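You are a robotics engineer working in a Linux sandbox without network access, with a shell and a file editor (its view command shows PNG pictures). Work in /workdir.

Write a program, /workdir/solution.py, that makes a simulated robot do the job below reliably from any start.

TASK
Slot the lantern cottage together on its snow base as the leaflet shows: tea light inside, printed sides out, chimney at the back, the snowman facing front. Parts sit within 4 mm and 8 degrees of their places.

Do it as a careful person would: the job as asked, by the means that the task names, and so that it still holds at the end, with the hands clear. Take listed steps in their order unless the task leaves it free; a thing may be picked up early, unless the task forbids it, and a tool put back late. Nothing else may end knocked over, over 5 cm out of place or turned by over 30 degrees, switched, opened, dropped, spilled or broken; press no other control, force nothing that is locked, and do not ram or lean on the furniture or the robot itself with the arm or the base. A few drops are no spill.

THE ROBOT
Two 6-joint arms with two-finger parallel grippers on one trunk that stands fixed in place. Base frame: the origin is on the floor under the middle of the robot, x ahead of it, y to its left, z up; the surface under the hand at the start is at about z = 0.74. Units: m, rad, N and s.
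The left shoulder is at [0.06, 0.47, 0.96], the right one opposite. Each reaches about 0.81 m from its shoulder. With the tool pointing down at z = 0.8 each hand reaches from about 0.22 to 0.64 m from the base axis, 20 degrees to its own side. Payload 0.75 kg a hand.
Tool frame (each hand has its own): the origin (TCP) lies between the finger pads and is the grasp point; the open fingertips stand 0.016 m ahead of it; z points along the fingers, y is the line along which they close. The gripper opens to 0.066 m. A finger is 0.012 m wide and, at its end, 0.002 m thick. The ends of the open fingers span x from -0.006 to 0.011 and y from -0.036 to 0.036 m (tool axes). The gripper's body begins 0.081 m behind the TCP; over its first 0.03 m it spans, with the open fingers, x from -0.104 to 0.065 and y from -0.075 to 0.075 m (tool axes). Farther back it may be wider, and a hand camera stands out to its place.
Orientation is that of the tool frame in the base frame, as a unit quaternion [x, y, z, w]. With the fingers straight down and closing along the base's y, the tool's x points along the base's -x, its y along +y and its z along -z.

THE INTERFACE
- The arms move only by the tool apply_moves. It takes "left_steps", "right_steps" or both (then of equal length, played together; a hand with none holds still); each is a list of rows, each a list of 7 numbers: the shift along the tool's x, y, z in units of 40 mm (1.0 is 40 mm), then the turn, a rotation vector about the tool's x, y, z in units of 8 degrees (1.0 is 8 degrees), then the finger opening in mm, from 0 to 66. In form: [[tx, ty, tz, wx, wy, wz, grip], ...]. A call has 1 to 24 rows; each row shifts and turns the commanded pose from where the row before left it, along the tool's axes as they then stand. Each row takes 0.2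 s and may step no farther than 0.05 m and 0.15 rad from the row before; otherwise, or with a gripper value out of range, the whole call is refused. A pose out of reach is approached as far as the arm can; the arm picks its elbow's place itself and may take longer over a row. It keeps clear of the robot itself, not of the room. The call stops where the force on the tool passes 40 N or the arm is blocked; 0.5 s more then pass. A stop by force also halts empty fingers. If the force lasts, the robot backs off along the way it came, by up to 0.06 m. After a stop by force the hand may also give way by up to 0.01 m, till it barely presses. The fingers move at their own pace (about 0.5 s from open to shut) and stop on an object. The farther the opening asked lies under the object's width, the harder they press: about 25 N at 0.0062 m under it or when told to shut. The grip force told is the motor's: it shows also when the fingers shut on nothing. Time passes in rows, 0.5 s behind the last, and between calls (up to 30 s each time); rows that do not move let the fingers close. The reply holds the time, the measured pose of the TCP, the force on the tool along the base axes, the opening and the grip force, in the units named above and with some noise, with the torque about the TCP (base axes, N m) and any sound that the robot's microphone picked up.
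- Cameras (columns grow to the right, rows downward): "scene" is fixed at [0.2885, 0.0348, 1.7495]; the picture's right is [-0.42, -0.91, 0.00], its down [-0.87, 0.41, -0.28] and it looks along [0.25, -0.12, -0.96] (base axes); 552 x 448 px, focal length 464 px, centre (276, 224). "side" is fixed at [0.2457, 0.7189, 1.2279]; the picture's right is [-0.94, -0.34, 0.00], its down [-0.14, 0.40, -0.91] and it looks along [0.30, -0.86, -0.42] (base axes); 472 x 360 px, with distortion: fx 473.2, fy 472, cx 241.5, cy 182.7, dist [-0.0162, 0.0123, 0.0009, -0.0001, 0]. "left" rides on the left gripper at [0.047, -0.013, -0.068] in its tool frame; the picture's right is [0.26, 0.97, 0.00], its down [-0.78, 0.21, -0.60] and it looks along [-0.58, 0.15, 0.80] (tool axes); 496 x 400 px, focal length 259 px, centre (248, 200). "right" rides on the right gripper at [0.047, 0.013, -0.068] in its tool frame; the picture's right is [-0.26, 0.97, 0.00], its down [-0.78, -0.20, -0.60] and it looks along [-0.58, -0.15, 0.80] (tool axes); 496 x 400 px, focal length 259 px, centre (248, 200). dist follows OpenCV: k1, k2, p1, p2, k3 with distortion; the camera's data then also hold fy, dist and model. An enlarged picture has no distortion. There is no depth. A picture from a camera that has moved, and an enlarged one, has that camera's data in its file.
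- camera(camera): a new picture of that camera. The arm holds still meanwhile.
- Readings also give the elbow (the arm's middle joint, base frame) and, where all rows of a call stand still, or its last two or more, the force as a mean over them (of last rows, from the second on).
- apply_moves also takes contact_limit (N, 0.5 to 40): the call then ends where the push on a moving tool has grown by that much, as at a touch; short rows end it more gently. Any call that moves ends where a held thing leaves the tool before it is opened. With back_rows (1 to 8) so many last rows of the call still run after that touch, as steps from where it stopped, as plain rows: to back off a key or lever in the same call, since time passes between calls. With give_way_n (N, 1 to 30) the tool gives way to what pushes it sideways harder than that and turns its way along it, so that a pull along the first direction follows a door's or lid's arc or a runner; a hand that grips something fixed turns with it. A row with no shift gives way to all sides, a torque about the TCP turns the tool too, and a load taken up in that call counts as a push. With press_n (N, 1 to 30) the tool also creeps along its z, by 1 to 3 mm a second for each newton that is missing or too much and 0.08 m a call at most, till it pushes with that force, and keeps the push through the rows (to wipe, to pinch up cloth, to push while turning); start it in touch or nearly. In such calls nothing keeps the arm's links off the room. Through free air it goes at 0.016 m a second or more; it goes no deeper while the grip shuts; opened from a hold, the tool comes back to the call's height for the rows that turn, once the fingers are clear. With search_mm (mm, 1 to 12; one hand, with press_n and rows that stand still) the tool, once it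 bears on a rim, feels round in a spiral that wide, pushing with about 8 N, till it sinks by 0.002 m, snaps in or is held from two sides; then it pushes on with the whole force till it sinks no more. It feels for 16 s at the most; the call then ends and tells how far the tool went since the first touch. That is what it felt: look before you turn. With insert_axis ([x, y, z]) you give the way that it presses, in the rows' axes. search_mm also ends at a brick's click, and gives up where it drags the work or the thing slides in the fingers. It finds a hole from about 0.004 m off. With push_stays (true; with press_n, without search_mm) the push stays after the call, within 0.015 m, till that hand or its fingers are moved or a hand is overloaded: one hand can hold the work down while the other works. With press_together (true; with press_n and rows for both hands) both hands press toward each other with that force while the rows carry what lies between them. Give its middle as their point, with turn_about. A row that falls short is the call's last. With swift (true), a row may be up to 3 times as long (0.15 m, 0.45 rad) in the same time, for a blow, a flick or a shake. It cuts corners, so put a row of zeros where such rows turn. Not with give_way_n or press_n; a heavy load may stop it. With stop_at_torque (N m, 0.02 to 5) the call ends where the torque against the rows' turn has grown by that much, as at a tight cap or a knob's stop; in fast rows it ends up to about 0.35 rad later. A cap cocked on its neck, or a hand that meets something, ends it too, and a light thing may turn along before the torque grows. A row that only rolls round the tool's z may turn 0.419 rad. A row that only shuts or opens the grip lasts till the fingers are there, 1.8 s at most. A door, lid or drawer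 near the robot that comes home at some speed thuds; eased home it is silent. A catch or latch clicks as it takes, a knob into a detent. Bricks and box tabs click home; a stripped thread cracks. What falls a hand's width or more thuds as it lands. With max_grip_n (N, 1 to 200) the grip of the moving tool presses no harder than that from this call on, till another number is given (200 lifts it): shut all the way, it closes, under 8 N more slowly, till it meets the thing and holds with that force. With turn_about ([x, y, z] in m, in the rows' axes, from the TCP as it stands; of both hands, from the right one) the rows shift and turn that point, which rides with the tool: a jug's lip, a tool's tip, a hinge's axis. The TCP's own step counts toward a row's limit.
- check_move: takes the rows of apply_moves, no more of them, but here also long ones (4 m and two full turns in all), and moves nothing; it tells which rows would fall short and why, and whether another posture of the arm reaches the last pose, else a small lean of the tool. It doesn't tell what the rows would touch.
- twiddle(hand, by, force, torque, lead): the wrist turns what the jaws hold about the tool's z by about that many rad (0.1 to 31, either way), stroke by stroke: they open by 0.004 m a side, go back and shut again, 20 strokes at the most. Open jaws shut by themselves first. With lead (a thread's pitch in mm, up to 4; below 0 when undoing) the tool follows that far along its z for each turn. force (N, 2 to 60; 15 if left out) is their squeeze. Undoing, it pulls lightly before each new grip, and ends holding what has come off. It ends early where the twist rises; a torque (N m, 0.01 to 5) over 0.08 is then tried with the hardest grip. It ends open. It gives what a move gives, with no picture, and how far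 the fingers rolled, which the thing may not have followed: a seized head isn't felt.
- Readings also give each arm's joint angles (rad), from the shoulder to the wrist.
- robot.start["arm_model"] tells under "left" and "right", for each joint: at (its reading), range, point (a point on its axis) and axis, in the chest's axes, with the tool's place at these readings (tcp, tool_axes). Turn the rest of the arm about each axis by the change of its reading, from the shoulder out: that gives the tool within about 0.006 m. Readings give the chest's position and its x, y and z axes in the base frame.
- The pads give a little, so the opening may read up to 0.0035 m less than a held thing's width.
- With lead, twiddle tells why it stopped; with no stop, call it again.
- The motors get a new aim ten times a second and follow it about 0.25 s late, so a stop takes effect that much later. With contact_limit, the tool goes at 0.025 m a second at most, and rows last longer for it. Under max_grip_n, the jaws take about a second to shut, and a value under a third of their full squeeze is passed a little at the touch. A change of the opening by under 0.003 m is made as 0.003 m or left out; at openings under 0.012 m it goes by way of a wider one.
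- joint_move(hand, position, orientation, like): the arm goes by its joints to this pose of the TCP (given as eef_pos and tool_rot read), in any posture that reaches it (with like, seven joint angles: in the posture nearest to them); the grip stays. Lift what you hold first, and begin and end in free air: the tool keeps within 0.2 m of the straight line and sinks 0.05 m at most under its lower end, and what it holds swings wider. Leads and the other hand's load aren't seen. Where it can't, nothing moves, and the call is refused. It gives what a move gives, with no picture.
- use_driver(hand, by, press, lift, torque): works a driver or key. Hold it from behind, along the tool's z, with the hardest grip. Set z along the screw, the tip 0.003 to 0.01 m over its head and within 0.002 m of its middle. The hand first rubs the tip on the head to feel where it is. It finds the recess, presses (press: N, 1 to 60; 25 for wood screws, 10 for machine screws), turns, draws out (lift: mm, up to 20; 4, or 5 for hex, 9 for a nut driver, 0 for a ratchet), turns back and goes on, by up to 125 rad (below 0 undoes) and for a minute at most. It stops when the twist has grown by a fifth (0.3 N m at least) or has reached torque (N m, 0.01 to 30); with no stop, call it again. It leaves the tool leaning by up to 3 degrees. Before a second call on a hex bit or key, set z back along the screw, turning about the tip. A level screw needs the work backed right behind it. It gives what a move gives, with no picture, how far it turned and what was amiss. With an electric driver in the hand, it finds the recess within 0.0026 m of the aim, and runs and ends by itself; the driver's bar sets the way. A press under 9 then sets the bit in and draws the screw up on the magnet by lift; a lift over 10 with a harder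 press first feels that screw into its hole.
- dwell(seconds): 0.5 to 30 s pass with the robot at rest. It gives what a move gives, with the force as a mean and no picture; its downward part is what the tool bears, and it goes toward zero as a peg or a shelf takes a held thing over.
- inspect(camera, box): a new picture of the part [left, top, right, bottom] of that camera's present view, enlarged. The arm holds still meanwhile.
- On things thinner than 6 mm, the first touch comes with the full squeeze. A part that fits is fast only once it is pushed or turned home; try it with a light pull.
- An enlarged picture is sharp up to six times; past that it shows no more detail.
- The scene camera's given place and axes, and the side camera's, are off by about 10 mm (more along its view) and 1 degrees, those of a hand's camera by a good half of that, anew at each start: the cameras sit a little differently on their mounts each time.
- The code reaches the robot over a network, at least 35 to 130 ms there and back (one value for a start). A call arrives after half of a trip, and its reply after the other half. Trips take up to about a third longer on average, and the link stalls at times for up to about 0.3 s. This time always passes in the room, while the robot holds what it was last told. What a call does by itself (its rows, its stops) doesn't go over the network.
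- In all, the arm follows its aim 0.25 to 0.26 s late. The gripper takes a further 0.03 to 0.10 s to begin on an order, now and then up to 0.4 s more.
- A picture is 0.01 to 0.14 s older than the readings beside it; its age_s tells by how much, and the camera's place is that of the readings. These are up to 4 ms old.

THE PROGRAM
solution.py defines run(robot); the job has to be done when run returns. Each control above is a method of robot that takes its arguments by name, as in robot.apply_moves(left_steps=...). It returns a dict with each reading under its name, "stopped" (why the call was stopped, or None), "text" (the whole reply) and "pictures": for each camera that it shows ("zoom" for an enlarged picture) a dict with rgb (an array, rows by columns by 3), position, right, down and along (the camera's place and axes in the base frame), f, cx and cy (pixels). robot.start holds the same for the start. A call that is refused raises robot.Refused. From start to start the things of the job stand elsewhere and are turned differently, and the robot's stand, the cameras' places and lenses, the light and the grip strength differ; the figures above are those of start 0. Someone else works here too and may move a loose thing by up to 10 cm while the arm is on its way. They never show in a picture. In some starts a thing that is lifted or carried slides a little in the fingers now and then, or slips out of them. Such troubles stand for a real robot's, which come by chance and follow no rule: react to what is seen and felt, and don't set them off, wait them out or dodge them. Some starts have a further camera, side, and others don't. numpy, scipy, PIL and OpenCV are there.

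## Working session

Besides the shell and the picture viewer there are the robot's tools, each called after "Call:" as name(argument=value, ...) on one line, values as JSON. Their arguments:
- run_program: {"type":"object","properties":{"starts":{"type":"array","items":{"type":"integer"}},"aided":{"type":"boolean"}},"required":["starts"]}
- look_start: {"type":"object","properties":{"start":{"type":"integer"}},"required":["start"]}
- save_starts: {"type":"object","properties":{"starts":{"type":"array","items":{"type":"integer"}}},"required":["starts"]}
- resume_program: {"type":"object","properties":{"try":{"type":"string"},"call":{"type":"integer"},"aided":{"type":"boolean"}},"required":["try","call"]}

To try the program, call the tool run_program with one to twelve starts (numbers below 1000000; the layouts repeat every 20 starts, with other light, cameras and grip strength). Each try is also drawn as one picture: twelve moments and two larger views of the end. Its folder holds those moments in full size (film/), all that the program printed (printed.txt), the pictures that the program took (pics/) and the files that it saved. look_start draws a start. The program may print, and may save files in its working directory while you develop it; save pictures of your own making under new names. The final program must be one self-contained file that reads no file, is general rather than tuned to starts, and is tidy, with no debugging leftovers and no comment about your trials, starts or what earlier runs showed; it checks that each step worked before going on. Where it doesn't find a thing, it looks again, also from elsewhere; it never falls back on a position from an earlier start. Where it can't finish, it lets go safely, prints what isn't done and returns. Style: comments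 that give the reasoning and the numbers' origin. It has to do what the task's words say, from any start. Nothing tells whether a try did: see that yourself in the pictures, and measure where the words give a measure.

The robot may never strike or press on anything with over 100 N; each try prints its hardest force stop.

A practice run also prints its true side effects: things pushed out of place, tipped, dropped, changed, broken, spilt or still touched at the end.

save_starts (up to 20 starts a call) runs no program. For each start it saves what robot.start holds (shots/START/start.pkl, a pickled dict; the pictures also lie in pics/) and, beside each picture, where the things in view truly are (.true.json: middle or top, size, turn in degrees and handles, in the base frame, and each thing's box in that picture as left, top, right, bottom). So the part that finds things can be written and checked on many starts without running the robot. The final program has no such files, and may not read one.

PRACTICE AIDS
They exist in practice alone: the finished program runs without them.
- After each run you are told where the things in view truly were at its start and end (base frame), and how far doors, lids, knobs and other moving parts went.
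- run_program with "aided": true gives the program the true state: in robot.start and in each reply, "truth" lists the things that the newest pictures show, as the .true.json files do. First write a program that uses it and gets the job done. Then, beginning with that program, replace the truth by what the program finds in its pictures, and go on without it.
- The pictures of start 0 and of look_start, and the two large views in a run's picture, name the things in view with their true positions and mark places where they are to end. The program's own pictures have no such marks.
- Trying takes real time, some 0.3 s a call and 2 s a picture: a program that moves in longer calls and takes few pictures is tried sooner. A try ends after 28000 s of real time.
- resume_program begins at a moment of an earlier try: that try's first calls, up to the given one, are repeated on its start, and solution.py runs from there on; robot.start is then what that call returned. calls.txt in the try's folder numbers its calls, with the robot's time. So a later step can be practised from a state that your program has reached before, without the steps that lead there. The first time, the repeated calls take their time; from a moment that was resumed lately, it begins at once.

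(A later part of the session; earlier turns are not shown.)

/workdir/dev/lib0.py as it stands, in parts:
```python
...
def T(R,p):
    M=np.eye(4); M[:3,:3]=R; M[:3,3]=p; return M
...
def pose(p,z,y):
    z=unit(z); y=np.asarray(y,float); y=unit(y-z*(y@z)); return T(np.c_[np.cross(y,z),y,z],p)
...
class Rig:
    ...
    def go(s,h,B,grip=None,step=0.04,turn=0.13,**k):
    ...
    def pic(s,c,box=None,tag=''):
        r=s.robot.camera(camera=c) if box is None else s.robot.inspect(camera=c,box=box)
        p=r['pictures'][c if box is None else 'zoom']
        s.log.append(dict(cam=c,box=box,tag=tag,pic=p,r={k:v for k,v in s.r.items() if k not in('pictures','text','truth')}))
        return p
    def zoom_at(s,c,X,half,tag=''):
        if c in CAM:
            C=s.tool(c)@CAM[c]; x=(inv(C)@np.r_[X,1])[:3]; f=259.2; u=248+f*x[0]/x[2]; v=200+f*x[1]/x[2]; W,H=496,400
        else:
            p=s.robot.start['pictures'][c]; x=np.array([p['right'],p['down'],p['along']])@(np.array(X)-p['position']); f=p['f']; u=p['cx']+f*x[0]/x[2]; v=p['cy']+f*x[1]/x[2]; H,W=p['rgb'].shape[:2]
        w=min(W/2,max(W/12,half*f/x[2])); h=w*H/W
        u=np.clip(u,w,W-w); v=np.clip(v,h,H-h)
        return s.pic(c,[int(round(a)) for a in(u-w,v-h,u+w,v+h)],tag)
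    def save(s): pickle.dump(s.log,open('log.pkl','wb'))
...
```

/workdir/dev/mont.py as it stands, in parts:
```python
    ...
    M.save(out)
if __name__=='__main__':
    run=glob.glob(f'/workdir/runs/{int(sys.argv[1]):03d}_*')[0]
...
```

View /tmp/a.png

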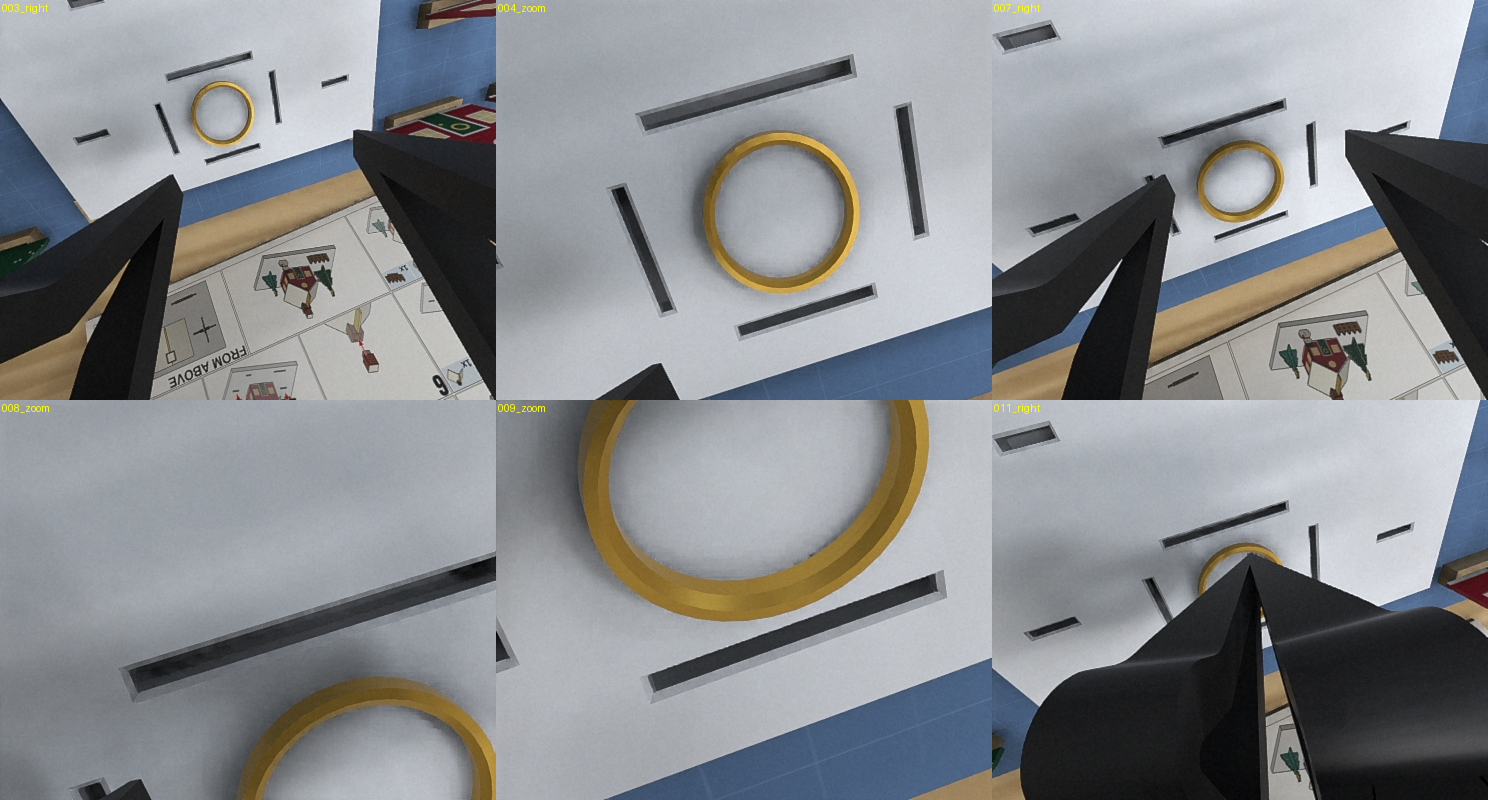

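View /tmp/b.png

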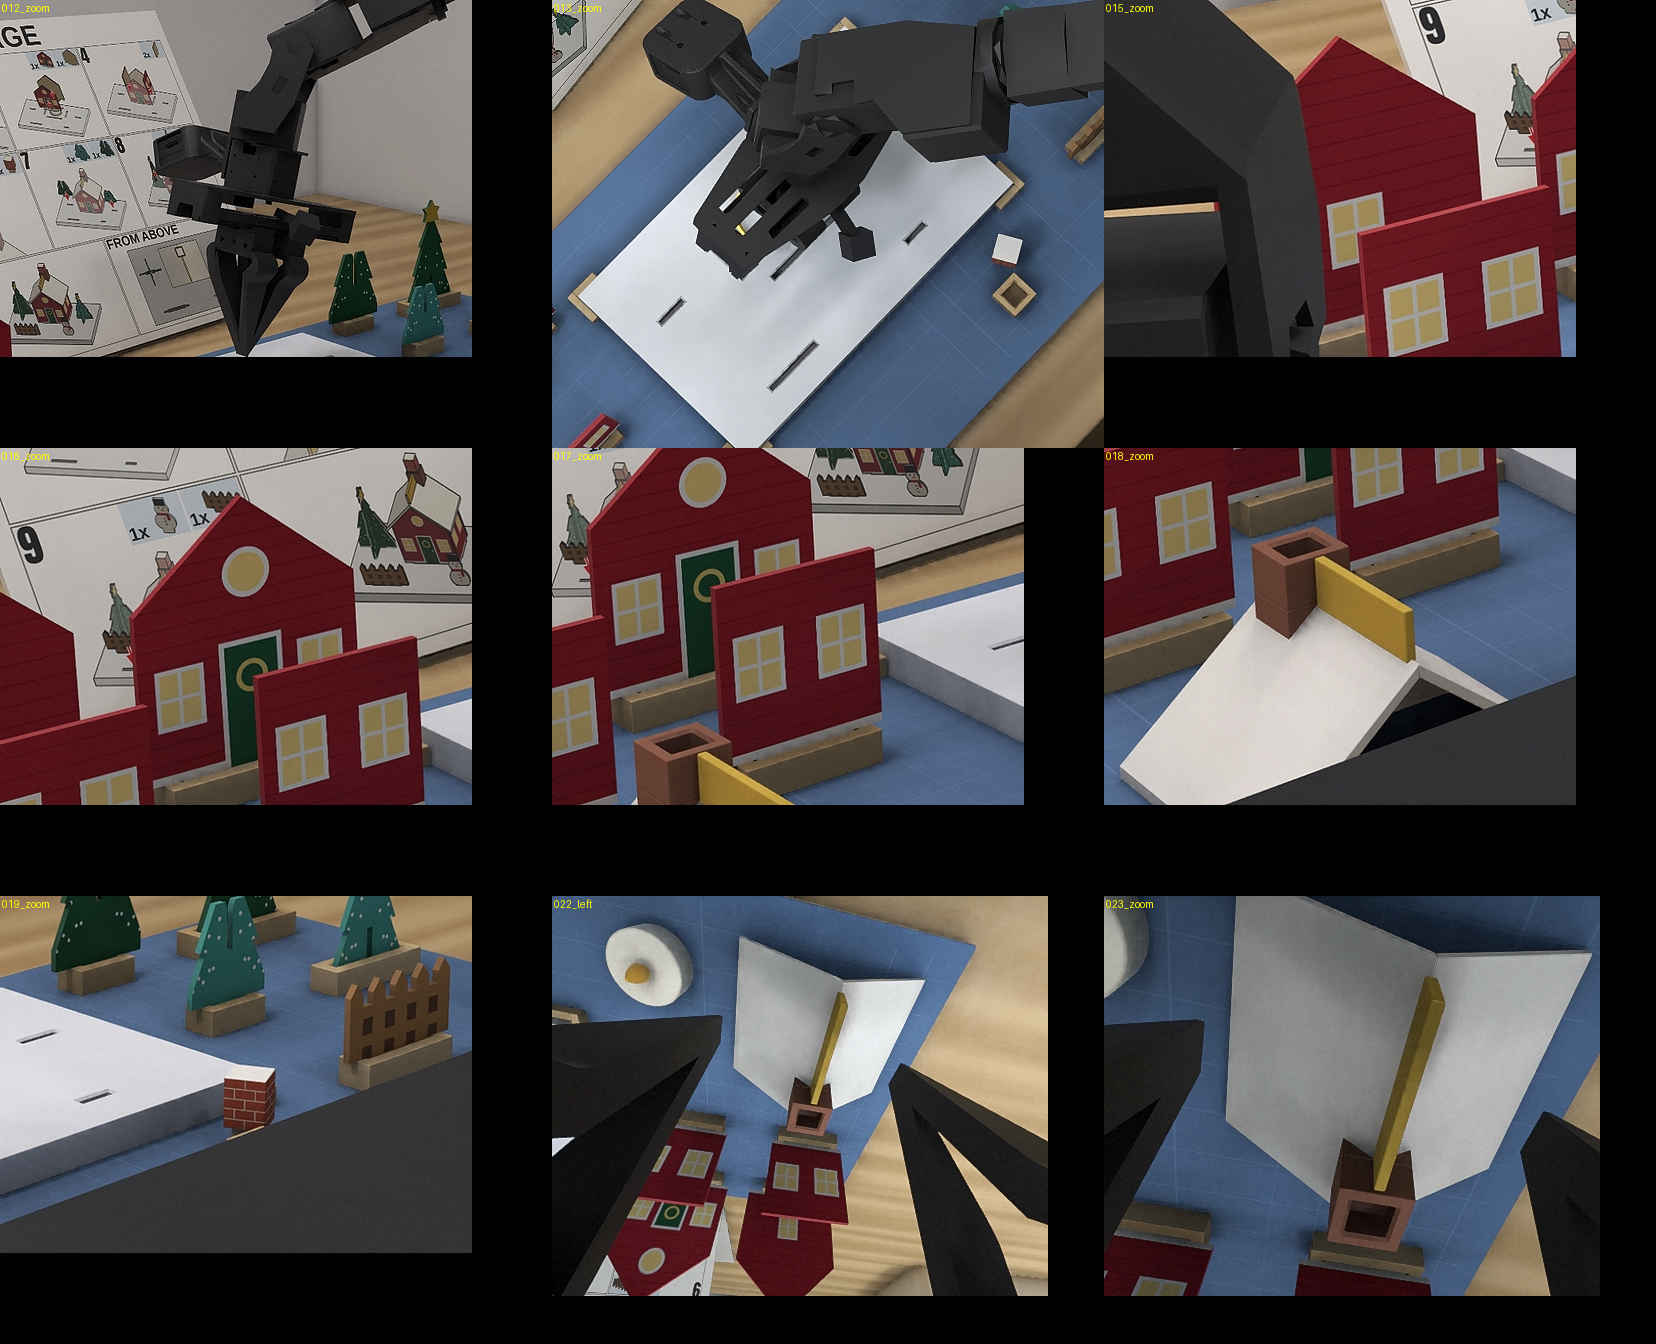

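```bash
cd /workdir; python3 - <<'E'
import json
for s in range(20):
    th={}
    for c in ['scene','left','right','side']:
        d=json.load(open(f'shots/{s}/pics/000_{c}.true.json'))
        for t in d['things']: th[(t['name'],tuple(t['centre']))]=t
    b=[t for t in th.values() if t['name']=='blue project board'][0]['centre']; bx,by=b[0]+0.02,b[1]
    o=f'{s} B=({bx:.2f},{by:.2f}) '
    for k,t in sorted(th.items()):
        c=t['centre']
        if t['name'] in('snowy roof','chimney','battery tea light','leaflet') or t['yaw']!=-90 or t['tilt']:
            o+=f"|{t['name'][:7]} {c[0]-bx:.3f},{c[1]-by:.3f},{c[2]:.3f} y{t['yaw']:.0f} t{t['tilt']} "
    print(o, set(t['name'] for t in th.values())-set(x['name'] for x in json.load(open('shots/0/pics/000_scene.true.json'))['things'])-{'leaflet'})
E
cat > dev/e1.py <<'E'
def run(robot):
    g=Rig(robot)
    B=np.array([0.42,-0.04,0.765])
    g.go('left',pose([0.33,0.30,1.0],[0,0,-1],[0,1,0]))
    P=lambda x,z: pose([x,-0.04,z],[0,0,-1],[0,1,0])
    g.go('right',P(0.32,0.85),grip=0)
    g.go('right',P(0.32,0.79))
    g.go('right',P(0.32,0.74),contact_limit=6)
    z=g.r['right_eef_pos'][2]
    g.zoom_at('scene',[0.33,-0.04,0.75],0.15)
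    g.go('right',P(0.32,z+0.004))
    g.go('right',P(0.335,z+0.004),step=0.004)
    for x in (0.345,0.355,0.365,0.375,0.385):
        r=g.go('right',P(x,z+0.004),step=0.002)
        if r['stopped']: print(r['text']); break
    g.go('right',P(0.32,z+0.01))
    g.go('right',P(0.32,0.9))
    g.zoom_at('scene',[0.33,-0.04,0.75],0.15)
E
cat dev/lib0.py dev/e1.py > solution.py
```

```text
0 B=(0.57,-0.04) |battery -0.120,0.167,0.767 y114 t0 |chimney -0.125,-0.070,0.768 y-90 t0 |snowy r -0.129,0.257,0.775 y172 t6  set()
1 B=(0.42,-0.04) |battery -0.118,0.177,0.767 y-130 t0 |chimney -0.103,-0.086,0.764 y28 t0 |leaflet 0.277,0.015,0.873 y-84 t0 |snowy r -0.100,0.270,0.780 y-90 t0  set()
2 B=(0.47,-0.09) |battery -0.105,0.165,0.767 y90 t0 |chimney -0.180,-0.060,0.754 y92 t180 |snowy r -0.100,0.270,0.780 y-90 t0  set()
3 B=(0.52,-0.04) |battery -0.107,0.180,0.767 y-139 t0 |chimney -0.125,-0.070,0.768 y-90 t0 |snowy r -0.171,0.274,0.778 y99 t11  set()
4 B=(0.47,-0.04) |battery -0.105,0.165,0.767 y90 t0 |chimney -0.125,-0.070,0.768 y-90 t0 |snowy r -0.148,0.267,0.775 y-30 t6  set()
5 B=(0.47,-0.04) |battery -0.105,0.165,0.767 y90 t0 |chimney -0.125,-0.070,0.768 y-90 t0 |snowy r -0.109,0.266,0.780 y-112 t0  set()
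6 B=(0.47,-0.04) |battery -0.105,0.165,0.767 y90 t0 |chimney -0.125,-0.070,0.768 y-90 t0 |leaflet 0.259,0.099,0.873 y-89 t0 |snowy r -0.070,0.277,0.780 y-105 t0  set()
7 B=(0.52,-0.14) |battery -0.105,0.165,0.767 y90 t0 |chimney -0.125,-0.070,0.768 y-90 t0 |snowy r -0.167,0.260,0.775 y2 t6  set()
8 B=(0.47,-0.04) |battery -0.087,0.162,0.767 y-103 t0 |chimney -0.125,-0.070,0.768 y-90 t0 |leaflet 0.234,0.064,0.873 y-90 t0 |snowy r -0.100,0.270,0.780 y-90 t0  set()
9 B=(0.47,-0.04) |battery -0.078,0.169,0.767 y154 t0 |chimney -0.127,-0.097,0.764 y144 t0 |leaflet 0.254,0.010,0.873 y-89 t0 |snowy r -0.100,0.270,0.780 y-90 t0  set()
10 B=(0.47,-0.14) |battery -0.105,0.165,0.767 y90 t0 |chimney -0.125,-0.070,0.768 y-90 t0 |snowy r -0.148,0.268,0.780 y-131 t0  set()
11 B=(0.47,-0.04) |battery -0.105,0.165,0.767 y90 t0 |chimney -0.134,-0.108,0.758 y-176 t90 |snowy r -0.100,0.270,0.780 y-90 t0  set()
12 B=(0.47,-0.04) |battery -0.105,0.165,0.767 y90 t0 |chimney -0.125,-0.070,0.768 y-90 t0 |snowy r -0.145,0.274,0.775 y-156 t6  set()
13 B=(0.52,-0.04) |battery -0.105,0.165,0.767 y90 t0 |chimney -0.125,-0.070,0.768 y-90 t0 |snowy r -0.100,0.270,0.780 y-90 t0  set()
14 B=(0.47,-0.09) |battery -0.097,0.176,0.767 y-86 t0 |chimney -0.125,-0.070,0.768 y-90 t0 |snowy r -0.154,0.277,0.775 y160 t6  set()
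15 B=(0.52,-0.09) |battery -0.105,0.165,0.767 y90 t0 |chimney -0.125,-0.070,0.768 y-90 t0 |snowy r -0.138,0.276,0.775 y-172 t6  set()
16 B=(0.47,-0.09) |battery -0.105,0.165,0.767 y90 t0 |chimney -0.125,-0.070,0.768 y-90 t0 |snowy r -0.153,0.056,0.780 y73 t0  set()
17 B=(0.57,-0.04) |battery -0.105,0.165,0.767 y90 t0 |chimney -0.125,-0.070,0.768 y-90 t0 |folded  -0.025,0.695,0.771 y-89 t0 |folded  -0.015,0.699,0.750 y-91 t0 |snowy r -0.153,0.264,0.775 y-4 t6  {'folded red t-shirt'}
18 B=(0.52,-0.04) |battery -0.111,0.171,0.767 y-119 t0 |chimney -0.172,-0.086,0.752 y-14 t108 |snowy r -0.100,0.270,0.780 y-90 t0  set()
19 B=(0.42,-0.09) |battery -0.105,0.165,0.767 y90 t0 |chimney -0.125,-0.070,0.768 y-90 t0 |leaflet 0.278,0.022,0.873 y-100 t0 |snowy r -0.068,0.281,0.780 y107 t0  set()
```

Call:
run_program(starts=[1])

```text
start 1: the program ran to its end; ended at 21 s after 15 calls; force stops 0; side effects: none; picture: runs/007_start1/film.png
truly, at the start (base frame, m): back gable middle [0.5, 0.245, 0.807], turned -90.0 degrees; door gable middle [0.5, 0.14, 0.807], turned -90.0 degrees; side wall middle [0.42, 0.245, 0.788], turned -90.0 degrees; side wall middle [0.42, 0.15, 0.788], turned -90.0 degrees; tall fir foot middle [0.5, -0.225, 0.786], turned -90.0 degrees; tall fir top middle [0.5, -0.32, 0.801], turned -90.0 degrees; short fir foot middle [0.42, -0.225, 0.78], turned -90.0 degrees; short fir top middle [0.42, -0.32, 0.791], turned -90.0 degrees; picket fence middle [0.33, -0.23, 0.774], turned -90.0 degrees; snowman middle [0.33, -0.32, 0.783], turned -90.0 degrees; battery tea light middle [0.302, 0.137, 0.767], turned -130.0 degrees; snowy roof middle [0.32, 0.23, 0.78], turned -90.0 degrees; chimney middle [0.317, -0.126, 0.764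], turned 28.0 degrees; snow base middle [0.42, -0.04, 0.759], turned -90.0 degrees; blue project board middle [0.4, -0.04, 0.751], turned -90.0 degrees; leaflet middle [0.697, -0.025, 0.873], turned -84.0 degrees
truly, at the end (base frame, m): back gable middle [0.52, 0.255, 0.807], turned -90.0 degrees; door gable middle [0.519, 0.15, 0.807], turned -90.0 degrees; side wall middle [0.44, 0.255, 0.788], turned -90.0 degrees; side wall middle [0.439, 0.16, 0.788], turned -90.0 degrees; tall fir foot middle [0.516, -0.215, 0.786], turned -90.0 degrees; tall fir top middle [0.515, -0.31, 0.801], turned -90.0 degrees; short fir foot middle [0.436, -0.215, 0.78], turned -90.0 degrees; short fir top middle [0.435, -0.31, 0.791], turned -90.0 degrees; picket fence middle [0.346, -0.219, 0.774], turned -90.0 degrees; snowman middle [0.345, -0.309, 0.783], turned -90.0 degrees; battery tea light middle [0.319, 0.148, 0.767], turned -130.0 degrees; snowy roof middle [0.338, 0.241, 0.78], turned -90.0 degrees; chimney middle [0.333, -0.115, 0.764], turned 28.0 degrees; blue project board middle [0.418, -0.029, 0.751], turned -90.0 degrees; snow base middle [0.438, -0.029, 0.759], turned -90.0 degrees; leaflet middle [0.697, -0.025, 0.873], turned -84.0 degrees
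left t 1.8 at [0.3325, 0.2983, 0.9997] err [ 2.5 -1.7 -0.3] [ 0.1  0.5 -0.2] F [6.5, -3.6, 1.5] q [0.559, -0.098, 0.0, 1.887, 0.005, 1.358, 0.56] open 0.066 
right t 4.2 at [0.3203, -0.0439, 0.8502] err [ 0.3 -3.9  0.2] [ 0.7  0.3 -0.1] F [-2.5, -6.3, 1.4] q [1.023, 0.634, 0.0, 1.337, -0.002, 1.183, 1.021] open 0.0 
right t 5.2 at [0.324, -0.0395, 0.7944] err [4.  0.5 4.4] [-0.1 -0.5  0. ] F [0.7, 1.2, 2.1] q [1.023, 0.73, 0.0, 1.365, -0.007, 1.044, 1.025] open 0.0 
right t 7.3 at [0.3245, -0.0387, 0.7663] err [ 4.5  1.3 26.3] [-0.1 -0.3 -0.1] F [-1.6, -1.7, 0.7] q [1.023, 0.784, 0.0, 1.367, -0.005, 0.986, 1.023] open 0.0 stopped in row 2 (right hand): the force on the tool changed by as much as was asked; the commanded pose now lies on the row's line, as far along as the tool got
right t 8.2 at [0.3232, -0.0407, 0.7664] err [ 3.2 -0.7 -3.9] [ 0.1 -0.2  0. ] F [5.4, 8.6, 0.3] q [1.023, 0.78, 0.0, 1.375, -0.003, 0.986, 1.025] open 0.0 
right t 9.7 at [0.3343, -0.0399, 0.773] err [-0.7  0.1  2.7] [-0.2 -0.5 -0.1] F [-4.5, -7.8, 2.2] q [1.005, 0.782, 0.0, 1.344, -0.003, 1.007, 1.004] open 0.0 
right t 11.3 at [0.3392, -0.0389, 0.7731] err [-5.8  1.1  2.8] [ 0.  -0.1 -0.3] F [-8.5, -10.4, 3.7] q [0.997, 0.798, 0.0, 1.312, 0.0, 1.03, 0.99] open 0.0 
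right t 13.1 at [0.3403, -0.0379, 0.773] err [-14.7   2.1   2.7] [ 0.7  0.7 -0.8] F [-15.5, -17.1, 8.8] q [0.995, 0.813, 0.0, 1.283, 0.005, 1.065, 0.977] open 0.0 
right t 14.8 at [0.3455, -0.0336, 0.7737] err [-19.5   6.4   3.4] [ 0.5  0.8 -1.3] F [-17.4, -16.2, 10.2] q [0.99, 0.831, 0.0, 1.244, 0.007, 1.082, 0.962] open 0.0 
right t 16.6 at [0.3513, -0.0301, 0.7739] err [-23.7   9.9   3.6] [ 0.3  0.9 -1.8] F [-16.0, -15.4, 9.3] q [0.983, 0.852, 0.0, 1.203, 0.01, 1.103, 0.946] open 0.0 
right t 18.4 at [0.3578, -0.0265, 0.7742] err [-27.2  13.5   3.9] [ 0.2  1.  -2.1] F [-18.0, -14.1, 9.6] q [0.974, 0.873, 0.0, 1.157, 0.014, 1.124, 0.93] open 0.0 
right t 19.4 at [0.3179, -0.0405, 0.7683] err [-2.1 -0.5 -8. ] [ 0.7  0.3 -0.5] F [4.8, 9.2, -3.9] q [1.03, 0.777, 0.0, 1.374, 0.0, 1.005, 1.021] open 0.0 
right t 20.7 at [0.3177, -0.0422, 0.8873] err [ -2.3  -2.2 -12.7] [ 0.9  0.5 -0.3] F [-0.2, -0.2, -4.1] q [1.028, 0.592, 0.0, 1.279, 0.0, 1.29, 1.023] open 0.0
```

```bash
cd /workdir; cat > /tmp/t.py <<'E'
import json,pickle,numpy as np,cv2
tiles=[]
for s in range(20):
    st=pickle.load(open(f'shots/{s}/start.pkl','rb')); p=st['pictures']['scene']
    th=json.load(open(f'shots/{s}/pics/000_scene.true.json'))['things']
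    b=[t for t in th if t['name']=='door gable']
    if not b:
        b=[t for t in json.load(open(f'shots/{s}/pics/000_left.true.json'))['things'] if t['name']=='door gable']
    bx,by=b[0]['centre'][0]-0.08,b[0]['centre'][1]-0.18
    W,H=400,200; sc=0.004
    u,v=np.meshgrid(np.arange(W),np.arange(H))
    X=np.stack([bx+0.4-v*sc,by+0.8-u*sc,0*u+0.74],-1)-p['position']
    z=X@p['along']; mx=p['cx']+p['f']*(X@p['right'])/z; my=p['cy']+p['f']*(X@p['down'])/z
    im=cv2.remap(p['rgb'],mx.astype('f4'),my.astype('f4'),cv2.INTER_LINEAR)
    for k in range(0,W,25): cv2.line(im,(k,0),(k,4),(255,0,0))
    for k in range(0,H,25): cv2.line(im,(0,k),(4,k),(255,0,0))
    cv2.putText(im,f'{s} {bx:.2f} {by:.2f}',(5,20),0,0.5,(255,255,0),1)
    tiles.append(im)
M=np.vstack([np.hstack(tiles[i:i+4]) for i in range(0,20,4)])
cv2.imwrite('/tmp/a.png',M[...,::-1])
E
python3 /tmp/t.py
```

```text
(no output)
```

View /tmp/a.png

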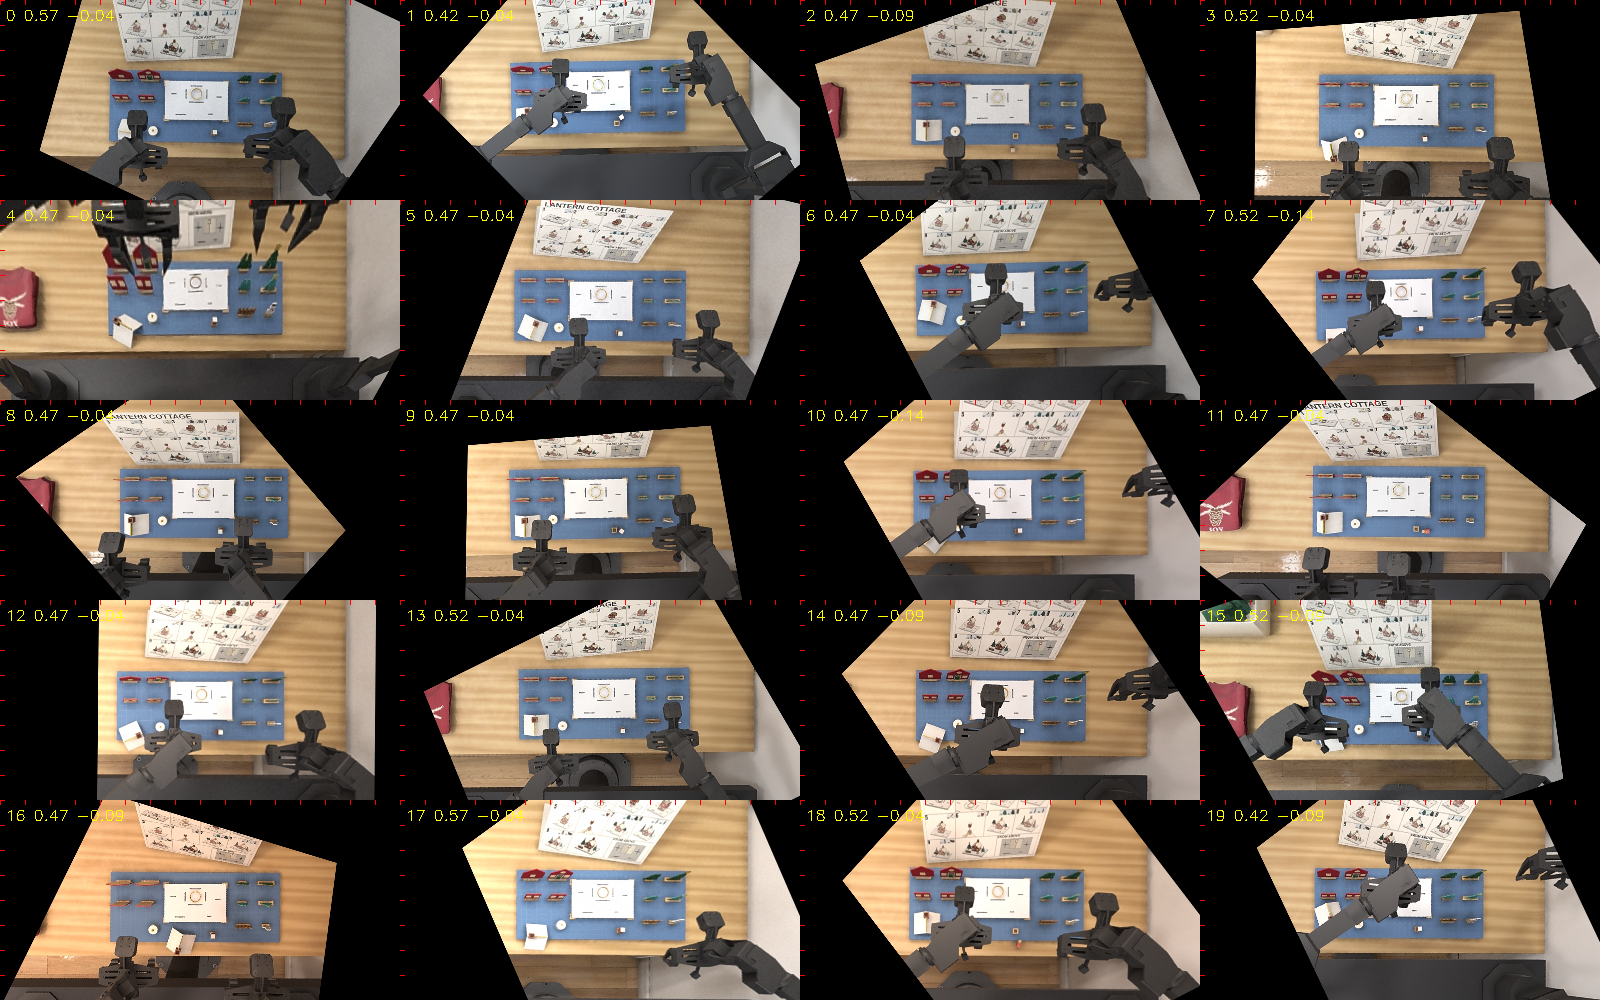

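```bash
cd /workdir; cat > dev/e1.py <<'E'
def run(robot):
    g=Rig(robot)
    B=np.array([0.42,-0.04,0.76])
    def tp(h,p,yaw,pitch=0,roll=0,grip=None):
        R=Ro.from_euler('z',yaw,degrees=True)*Ro.from_euler('y',-pitch,degrees=True)*Ro.from_euler('x',roll,degrees=True)*Ro.from_quat([0,1,0,0])
        g.go(h,T(R.as_matrix(),p),grip=grip)
    def shots(h,pts,half=0.06):
        g.pic(h)
        for X in pts: g.zoom_at(h,B+X,half)
    tp('left',[0.30,0.40,1.0],0); tp('right',[0.30,-0.40,1.0],0)
    g.zoom_at('scene',B,0.37); g.zoom_at('scene',B,0.14); g.zoom_at('scene',B+[0,0.22,0],0.16); g.zoom_at('scene',B+[0,-0.22,0],0.16)
    # right hand: base from above, several yaws
    tp('right',[0.40,-0.08,0.95],0); shots('right',[[0,0,0]],0.13)
    tp('right',[0.40,-0.08,0.90],45); shots('right',[[0.02,0,0]],0.06)
    tp('right',[0.42,-0.08,0.88],90); shots('right',[[0.02,0,0]],0.06)
    # right racks from the front
    tp('right',[0.27,-0.27,0.92],0,20); shots('right',[[-0.09,-0.19,0.01],[-0.09,-0.28,0.02],[0,-0.185,0.02],[0,-0.28,0.03],[0.08,-0.185,0.03],[0.08,-0.28,0.04]],0.06)
    tp('right',[0.40,-0.29,0.95],0,-15); shots('right',[[-0.09,-0.235,0.01],[0,-0.235,0.02],[0.08,-0.235,0.03]],0.09)
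    tp('right',[0.42,-0.30,0.93],90,0); shots('right',[[-0.09,-0.235,0.01],[0,-0.235,0.02],[0.08,-0.235,0.03]],0.09)
    tp('right',[0.30,-0.14,0.86],45,0); shots('right',[[-0.115,-0.08,0.0]],0.04)
    tp('right',[0.30,-0.40,1.0],0)
    tp('left',[0.40,0.02,0.95],0); shots('left',[[0,0,0]],0.13)
    tp('left',[0.42,0.02,0.88],-90); shots('left',[[0.02,0,0]],0.06)
    tp('left',[0.27,0.18,0.92],0,20); shots('left',[[-0.1,0.27,0.02],[-0.118,0.177,0.01],[0,0.19,0.03],[0,0.285,0.03],[0.08,0.18,0.05],[0.08,0.285,0.05]],0.075)
    tp('left',[0.40,0.2,0.97],0,-15); shots('left',[[-0.1,0.27,0.02],[0,0.235,0.02],[0.08,0.235,0.03]],0.1)
    tp('left',[0.42,0.22,0.95],-90,0); shots('left',[[-0.1,0.27,0.02],[0,0.235,0.02],[0.08,0.235,0.03]],0.1)
    tp('left',[0.32,0.28,0.87],-90,15); shots('left',[[-0.1,0.27,0.02],[-0.118,0.177,0.01]],0.06)
    g.save()
E
cat dev/lib0.py dev/e1.py > solution.py
```

```text
(no output)
```

Call:
run_program(starts=[1])

```text
start 1: the program ran to its end; ended at 41 s after 65 calls; force stops 0; side effects: none; picture: runs/008_start1/film.png
truly, at the start (base frame, m): back gable middle [0.5, 0.245, 0.807], turned -90.0 degrees; door gable middle [0.5, 0.14, 0.807], turned -90.0 degrees; side wall middle [0.42, 0.245, 0.788], turned -90.0 degrees; side wall middle [0.42, 0.15, 0.788], turned -90.0 degrees; tall fir foot middle [0.5, -0.225, 0.786], turned -90.0 degrees; tall fir top middle [0.5, -0.32, 0.801], turned -90.0 degrees; short fir foot middle [0.42, -0.225, 0.78], turned -90.0 degrees; short fir top middle [0.42, -0.32, 0.791], turned -90.0 degrees; picket fence middle [0.33, -0.23, 0.774], turned -90.0 degrees; snowman middle [0.33, -0.32, 0.783], turned -90.0 degrees; battery tea light middle [0.302, 0.137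, 0.767], turned -130.0 degrees; snowy roof middle [0.32, 0.23, 0.78], turned -90.0 degrees; chimney middle [0.317, -0.126, 0.764], turned 28.0 degrees; snow base middle [0.42, -0.04, 0.759], turned -90.0 degrees; blue project board middle [0.4, -0.04, 0.751], turned -90.0 degrees; leaflet middle [0.697, -0.025, 0.873], turned -84.0 degrees
truly, at the end (base frame, m): back gable middle [0.5, 0.245, 0.807], turned -90.0 degrees; door gable middle [0.5, 0.14, 0.807], turned -90.0 degrees; side wall middle [0.42, 0.245, 0.788], turned -90.0 degrees; side wall middle [0.42, 0.15, 0.788], turned -90.0 degrees; tall fir foot middle [0.5, -0.225, 0.786], turned -90.0 degrees; tall fir top middle [0.5, -0.32, 0.801], turned -90.0 degrees; short fir foot middle [0.42, -0.225, 0.78], turned -90.0 degrees; short fir top middle [0.42, -0.32, 0.791], turned -90.0 degrees; picket fence middle [0.33, -0.23, 0.774], turned -90.0 degrees; snowman middle [0.33, -0.32, 0.783], turned -90.0 degrees; battery tea light middle [0.302, 0.137, 0.767], turned -130.0 degrees; snowy roof middle [0.32, 0.23, 0.78], turned -90.0 degrees; chimney middle [0.317, -0.126, 0.764], turned 28.0 degrees; snow base middle [0.42, -0.04, 0.759], turned -90.0 degrees; blue project board middle [0.4, -0.04, 0.751], turned -90.0 degrees; folded red t-shirt middle [0.395, 0.655, 0.771], turned -89.0 degrees
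6 -0.7] [0.3 0.5 0. ] F [5.9, -1.5, 2.0] q [0.283, -0.33, 0.0, 2.117, 0.009, 1.361, 0.281] open 0.066 
right t 3.7 at [0.3009, -0.3986, 0.9999] err [ 0.9  1.4 -0.1] [0.  0.2 0.2] F [5.9, 1.9, 2.5] q [0.286, -0.332, 0.0, 2.115, 0.002, 1.361, 0.29] open 0.066 
right t 6.4 at [0.4003, -0.081, 0.9497] err [ 0.3 -1.  -0.3] [ 0.1 -0.2 -0.1] F [-6.3, -7.1, -2.6] q [0.853, 0.597, 0.0, 1.059, -0.003, 1.485, 0.852] open 0.066 
right t 8.7 at [0.4024, -0.0795, 0.9029] err [2.4 0.5 2.9] [ 0.4 -0.3  0.4] F [-3.3, -3.8, 0.6] q [0.853, 0.632, 0.0, 1.154, -0.007, 1.351, 0.077] open 0.066 
right t 10.8 at [0.4191, -0.0806, 0.8796] err [-0.9 -0.6 -0.4] [0.  0.5 0.1] F [-7.6, -7.0, -0.7] q [0.829, 0.703, 0.0, 1.105, -0.007, 1.34, -0.74] open 0.066 
right t 14.1 at [0.2725, -0.2673, 0.9181] err [ 2.5  2.7 -1.9] [-0.  -0.5 -0.1] F [4.5, 4.5, -1.9] q [0.956, -0.215, 0.0, 2.349, -0.394, 0.834, 1.197] open 0.066 
right t 16.4 at [0.3984, -0.2914, 0.9498] err [-1.6 -1.4 -0.2] [-0.  -0.5  0.2] F [-6.8, -1.9, 0.0] q [0.431, 0.281, 0.0, 1.588, 0.106, 1.503, 0.414] open 0.066 
right t 19.9 at [0.4204, -0.2991, 0.9255] err [ 0.4  0.9 -4.5] [-0.6  0.4  0.2] F [8.2, 5.0, -0.5] q [0.443, 0.222, 0.0, 1.74, -0.002, 1.192, -1.124] open 0.066 
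right t 22.4 at [0.3, -0.1431, 0.8599] err [ 0.  -3.1 -0.1] [ 0.5  0.2 -0.1] F [-3.3, -4.6, 1.4] q [0.942, 0.337, 0.0, 1.813, -0.01, 0.998, 0.161] open 0.066 
right t 24.8 at [0.2993, -0.3992, 0.9946] err [-0.7  0.8 -5.4] [ 0.1 -0.1  0.1] F [2.1, 0.5, -3.3] q [0.29, -0.335, 0.0, 2.138, -0.002, 1.34, 0.293] open 0.066 
left t 27.3 at [0.3988, 0.0202, 0.9528] err [-1.2  0.2  2.8] [0.1 0.1 0.2] F [-8.2, 11.5, -3.4] q [0.923, 0.859, 0.0, 0.572, 0.003, 1.71, 0.92] open 0.066 
left t 30.7 at [0.4197, 0.0177, 0.8845] err [-0.3 -2.3  4.5] [-0.1 -0.2 -0.3] F [-3.5, 4.6, -0.2] q [0.899, 0.939, 0.0, 0.648, 0.0, 1.552, -0.667] open 0.066 
left t 34.0 at [0.2714, 0.1781, 0.9178] err [ 1.4 -1.9 -2.2] [ 0.2 -0.  -0.4] F [3.4, -6.1, -1.5] q [1.114, 0.023, 0.0, 2.084, -0.396, 0.913, 1.344] open 0.066 
left t 36.1 at [0.3977, 0.2029, 0.9706] err [-2.3  2.9  0.6] [ 0.3 -0.3 -0.2] F [-7.7, 4.2, -2.2] q [0.6, 0.412, 0.0, 1.318, 0.148, 1.623, 0.595] open 0.066 
left t 39.5 at [0.4194, 0.2178, 0.9448] err [-0.6 -2.2 -5.2] [ 0.7  0.2 -0.4] F [8.0, -5.8, -0.1] q [0.609, 0.326, 0.0, 1.517, 0.005, 1.311, -0.956] open 0.066 
left t 41.2 at [0.3201, 0.2777, 0.87] err [ 0.1 -2.3  0. ] [ 0.1 -0.2 -0. ] F [5.7, -2.6, -2.3] q [0.494, 0.03, 0.0, 2.251, 0.339, 0.764, -1.312] open 0.066
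```

```bash
cd /workdir; cat > dev/show.py <<'E'
import sys,glob,pickle,numpy as np,cv2
def load(n): return pickle.load(open(glob.glob(f'/workdir/runs/{n:03d}_*')[0]+'/log.pkl','rb'))
def mont(ims,n,out='/tmp/a.png',labels=None,sc=1):
    h=max(i.shape[0] for i in ims); w=max(i.shape[1] for i in ims)
    M=np.zeros((h*((len(ims)+n-1)//n),w*n,3),np.uint8)
    for i,im in enumerate(ims):
        im=np.ascontiguousarray(im).copy()
        if labels is not None: cv2.putText(im,str(labels[i]),(3,16),0,0.55,(255,255,0),2)
        M[i//n*h:i//n*h+im.shape[0],i%n*w:i%n*w+im.shape[1]]=im
    if sc!=1: M=cv2.resize(M,None,fx=sc,fy=sc,interpolation=cv2.INTER_AREA)
    cv2.imwrite(out,M[...,::-1])
if __name__=='__main__':
    L=load(int(sys.argv[1])); idx=list(eval(sys.argv[2])); idx=[i for i in idx if i<len(L)]
    mont([L[i]['pic']['rgb'] for i in idx],int(sys.argv[3]),labels=idx,sc=float(sys.argv[4]) if len(sys.argv)>4 else 1)
    print(len(L))
E
python3 dev/show.py 8 "range(4,56)" 8 0.42
```

```text
49
```

View /tmp/a.png

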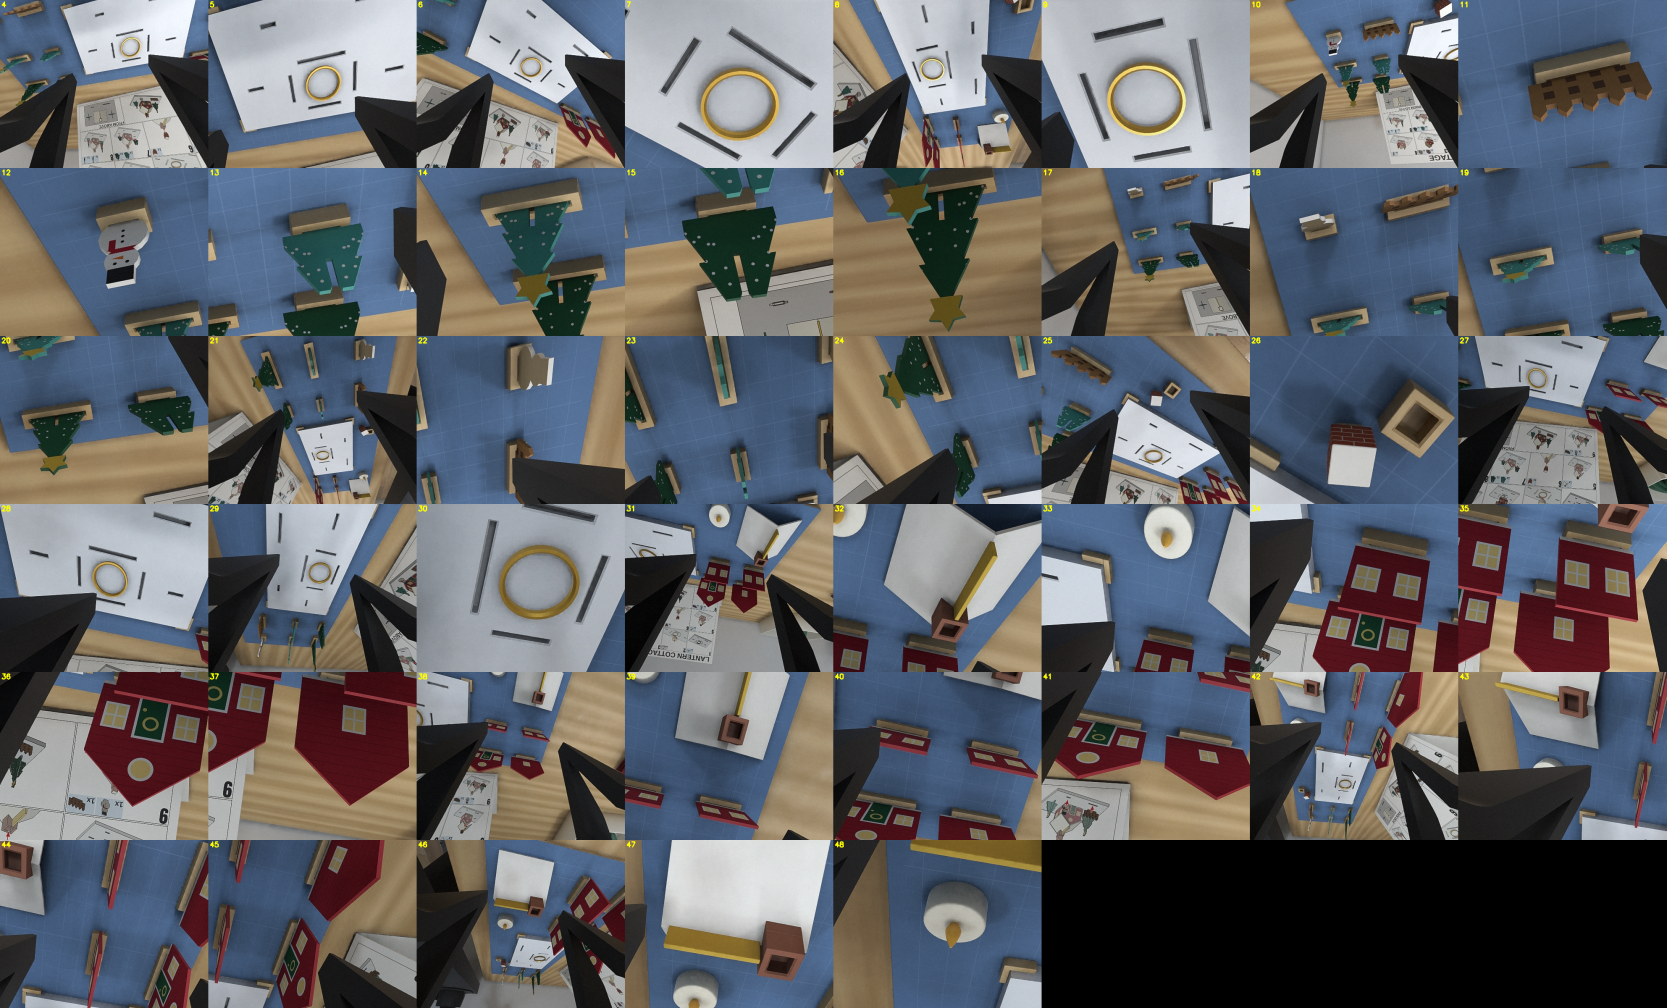

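```bash
cd /workdir; cat > /tmp/t.py <<'E'
import sys; sys.path.insert(0,'dev')
from show import *
L=load(4) if False else None
im=cv2.imread('runs/004_start0/pics/008_zoom.png')
m=(im.min(2)>150).astype('u1')
cs,_=cv2.findContours(m,cv2.RETR_EXTERNAL,cv2.CHAIN_APPROX_NONE); c=max(cs,key=cv2.contourArea)[:,0].astype(float)
q=cv2.approxPolyDP(c.astype('i4'),10,True)[:,0].astype(float); print(q)
ls=[]
for i in range(4):
    a,b=q[i],q[(i+1)%4]; t=(b-a)/np.linalg.norm(b-a); n=np.array([-t[1],t[0]])
    s=c[(abs((c-a)@n)<3)&((c-a)@t>25)&((c-b)@t<-25)]
    vx,vy,x0,y0=cv2.fitLine(s.astype('f4'),2,0,.01,.01).ravel(); n2=np.array([-vy,vx]); 
    if n2@(np.array([x0,y0])-c.mean(0))<0: n2=-n2
    ls.append([*n2,-n2@[x0,y0]-0.5])
P=np.array([np.cross(ls[i-1],ls[i]) for i in range(4)]); P=P[:,:2]/P[:,2:]; print(P)
# order: back right, back left, front left, front right
W=np.array([[75,-122],[75,122],[-75,122],[-75,-122]],float)
sc=6; D=np.c_[(135-W[:,1])*sc,(85-W[:,0])*sc]
H=cv2.getPerspectiveTransform(P.astype('f4'),D.astype('f4'))
o=cv2.warpPerspective(im,H,(270*sc,170*sc),flags=cv2.INTER_CUBIC)
g=o.min(2); n,lab,st,ce=cv2.connectedComponentsWithStats((g<165).astype('u1'))
for s in st[1:]:
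    if s[4]>500: print('x %.1f y %.1f  dx %.1f dy %.1f'%(85-(s[1]+s[3]/2-.5)/sc,135-(s[0]+s[2]/2-.5)/sc,s[3]/sc,s[2]/sc))
cv2.imwrite('/tmp/a.png',cv2.resize(o,None,fx=.6,fy=.6))
E
python3 /tmp/t.py
```

```text
[[395.  38.]
 [ 35. 189.]
 [126. 409.]
 [497. 245.]]
[[394.88107   37.014767]
 [ 34.09357  188.64368 ]
 [126.39433  410.07513 ]
 [497.87207  245.40213 ]]
x 0.1 y 0.1  dx 170.0 dy 270.0
x 56.5 y 0.0  dx 5.8 dy 46.8
x 23.8 y -2.1  dx 52.2 dy 52.0
x 25.1 y -40.5  dx 39.0 dy 5.8
x 25.1 y 40.6  dx 38.7 dy 5.7
x 25.0 y 88.0  dx 5.8 dy 22.8
x 15.1 y -88.1  dx 6.0 dy 23.0
x -6.4 y 0.1  dx 6.0 dy 58.7
x -52.0 y -55.0  dx 5.8 dy 18.8
x -55.0 y 60.0  dx 5.8 dy 42.8
```

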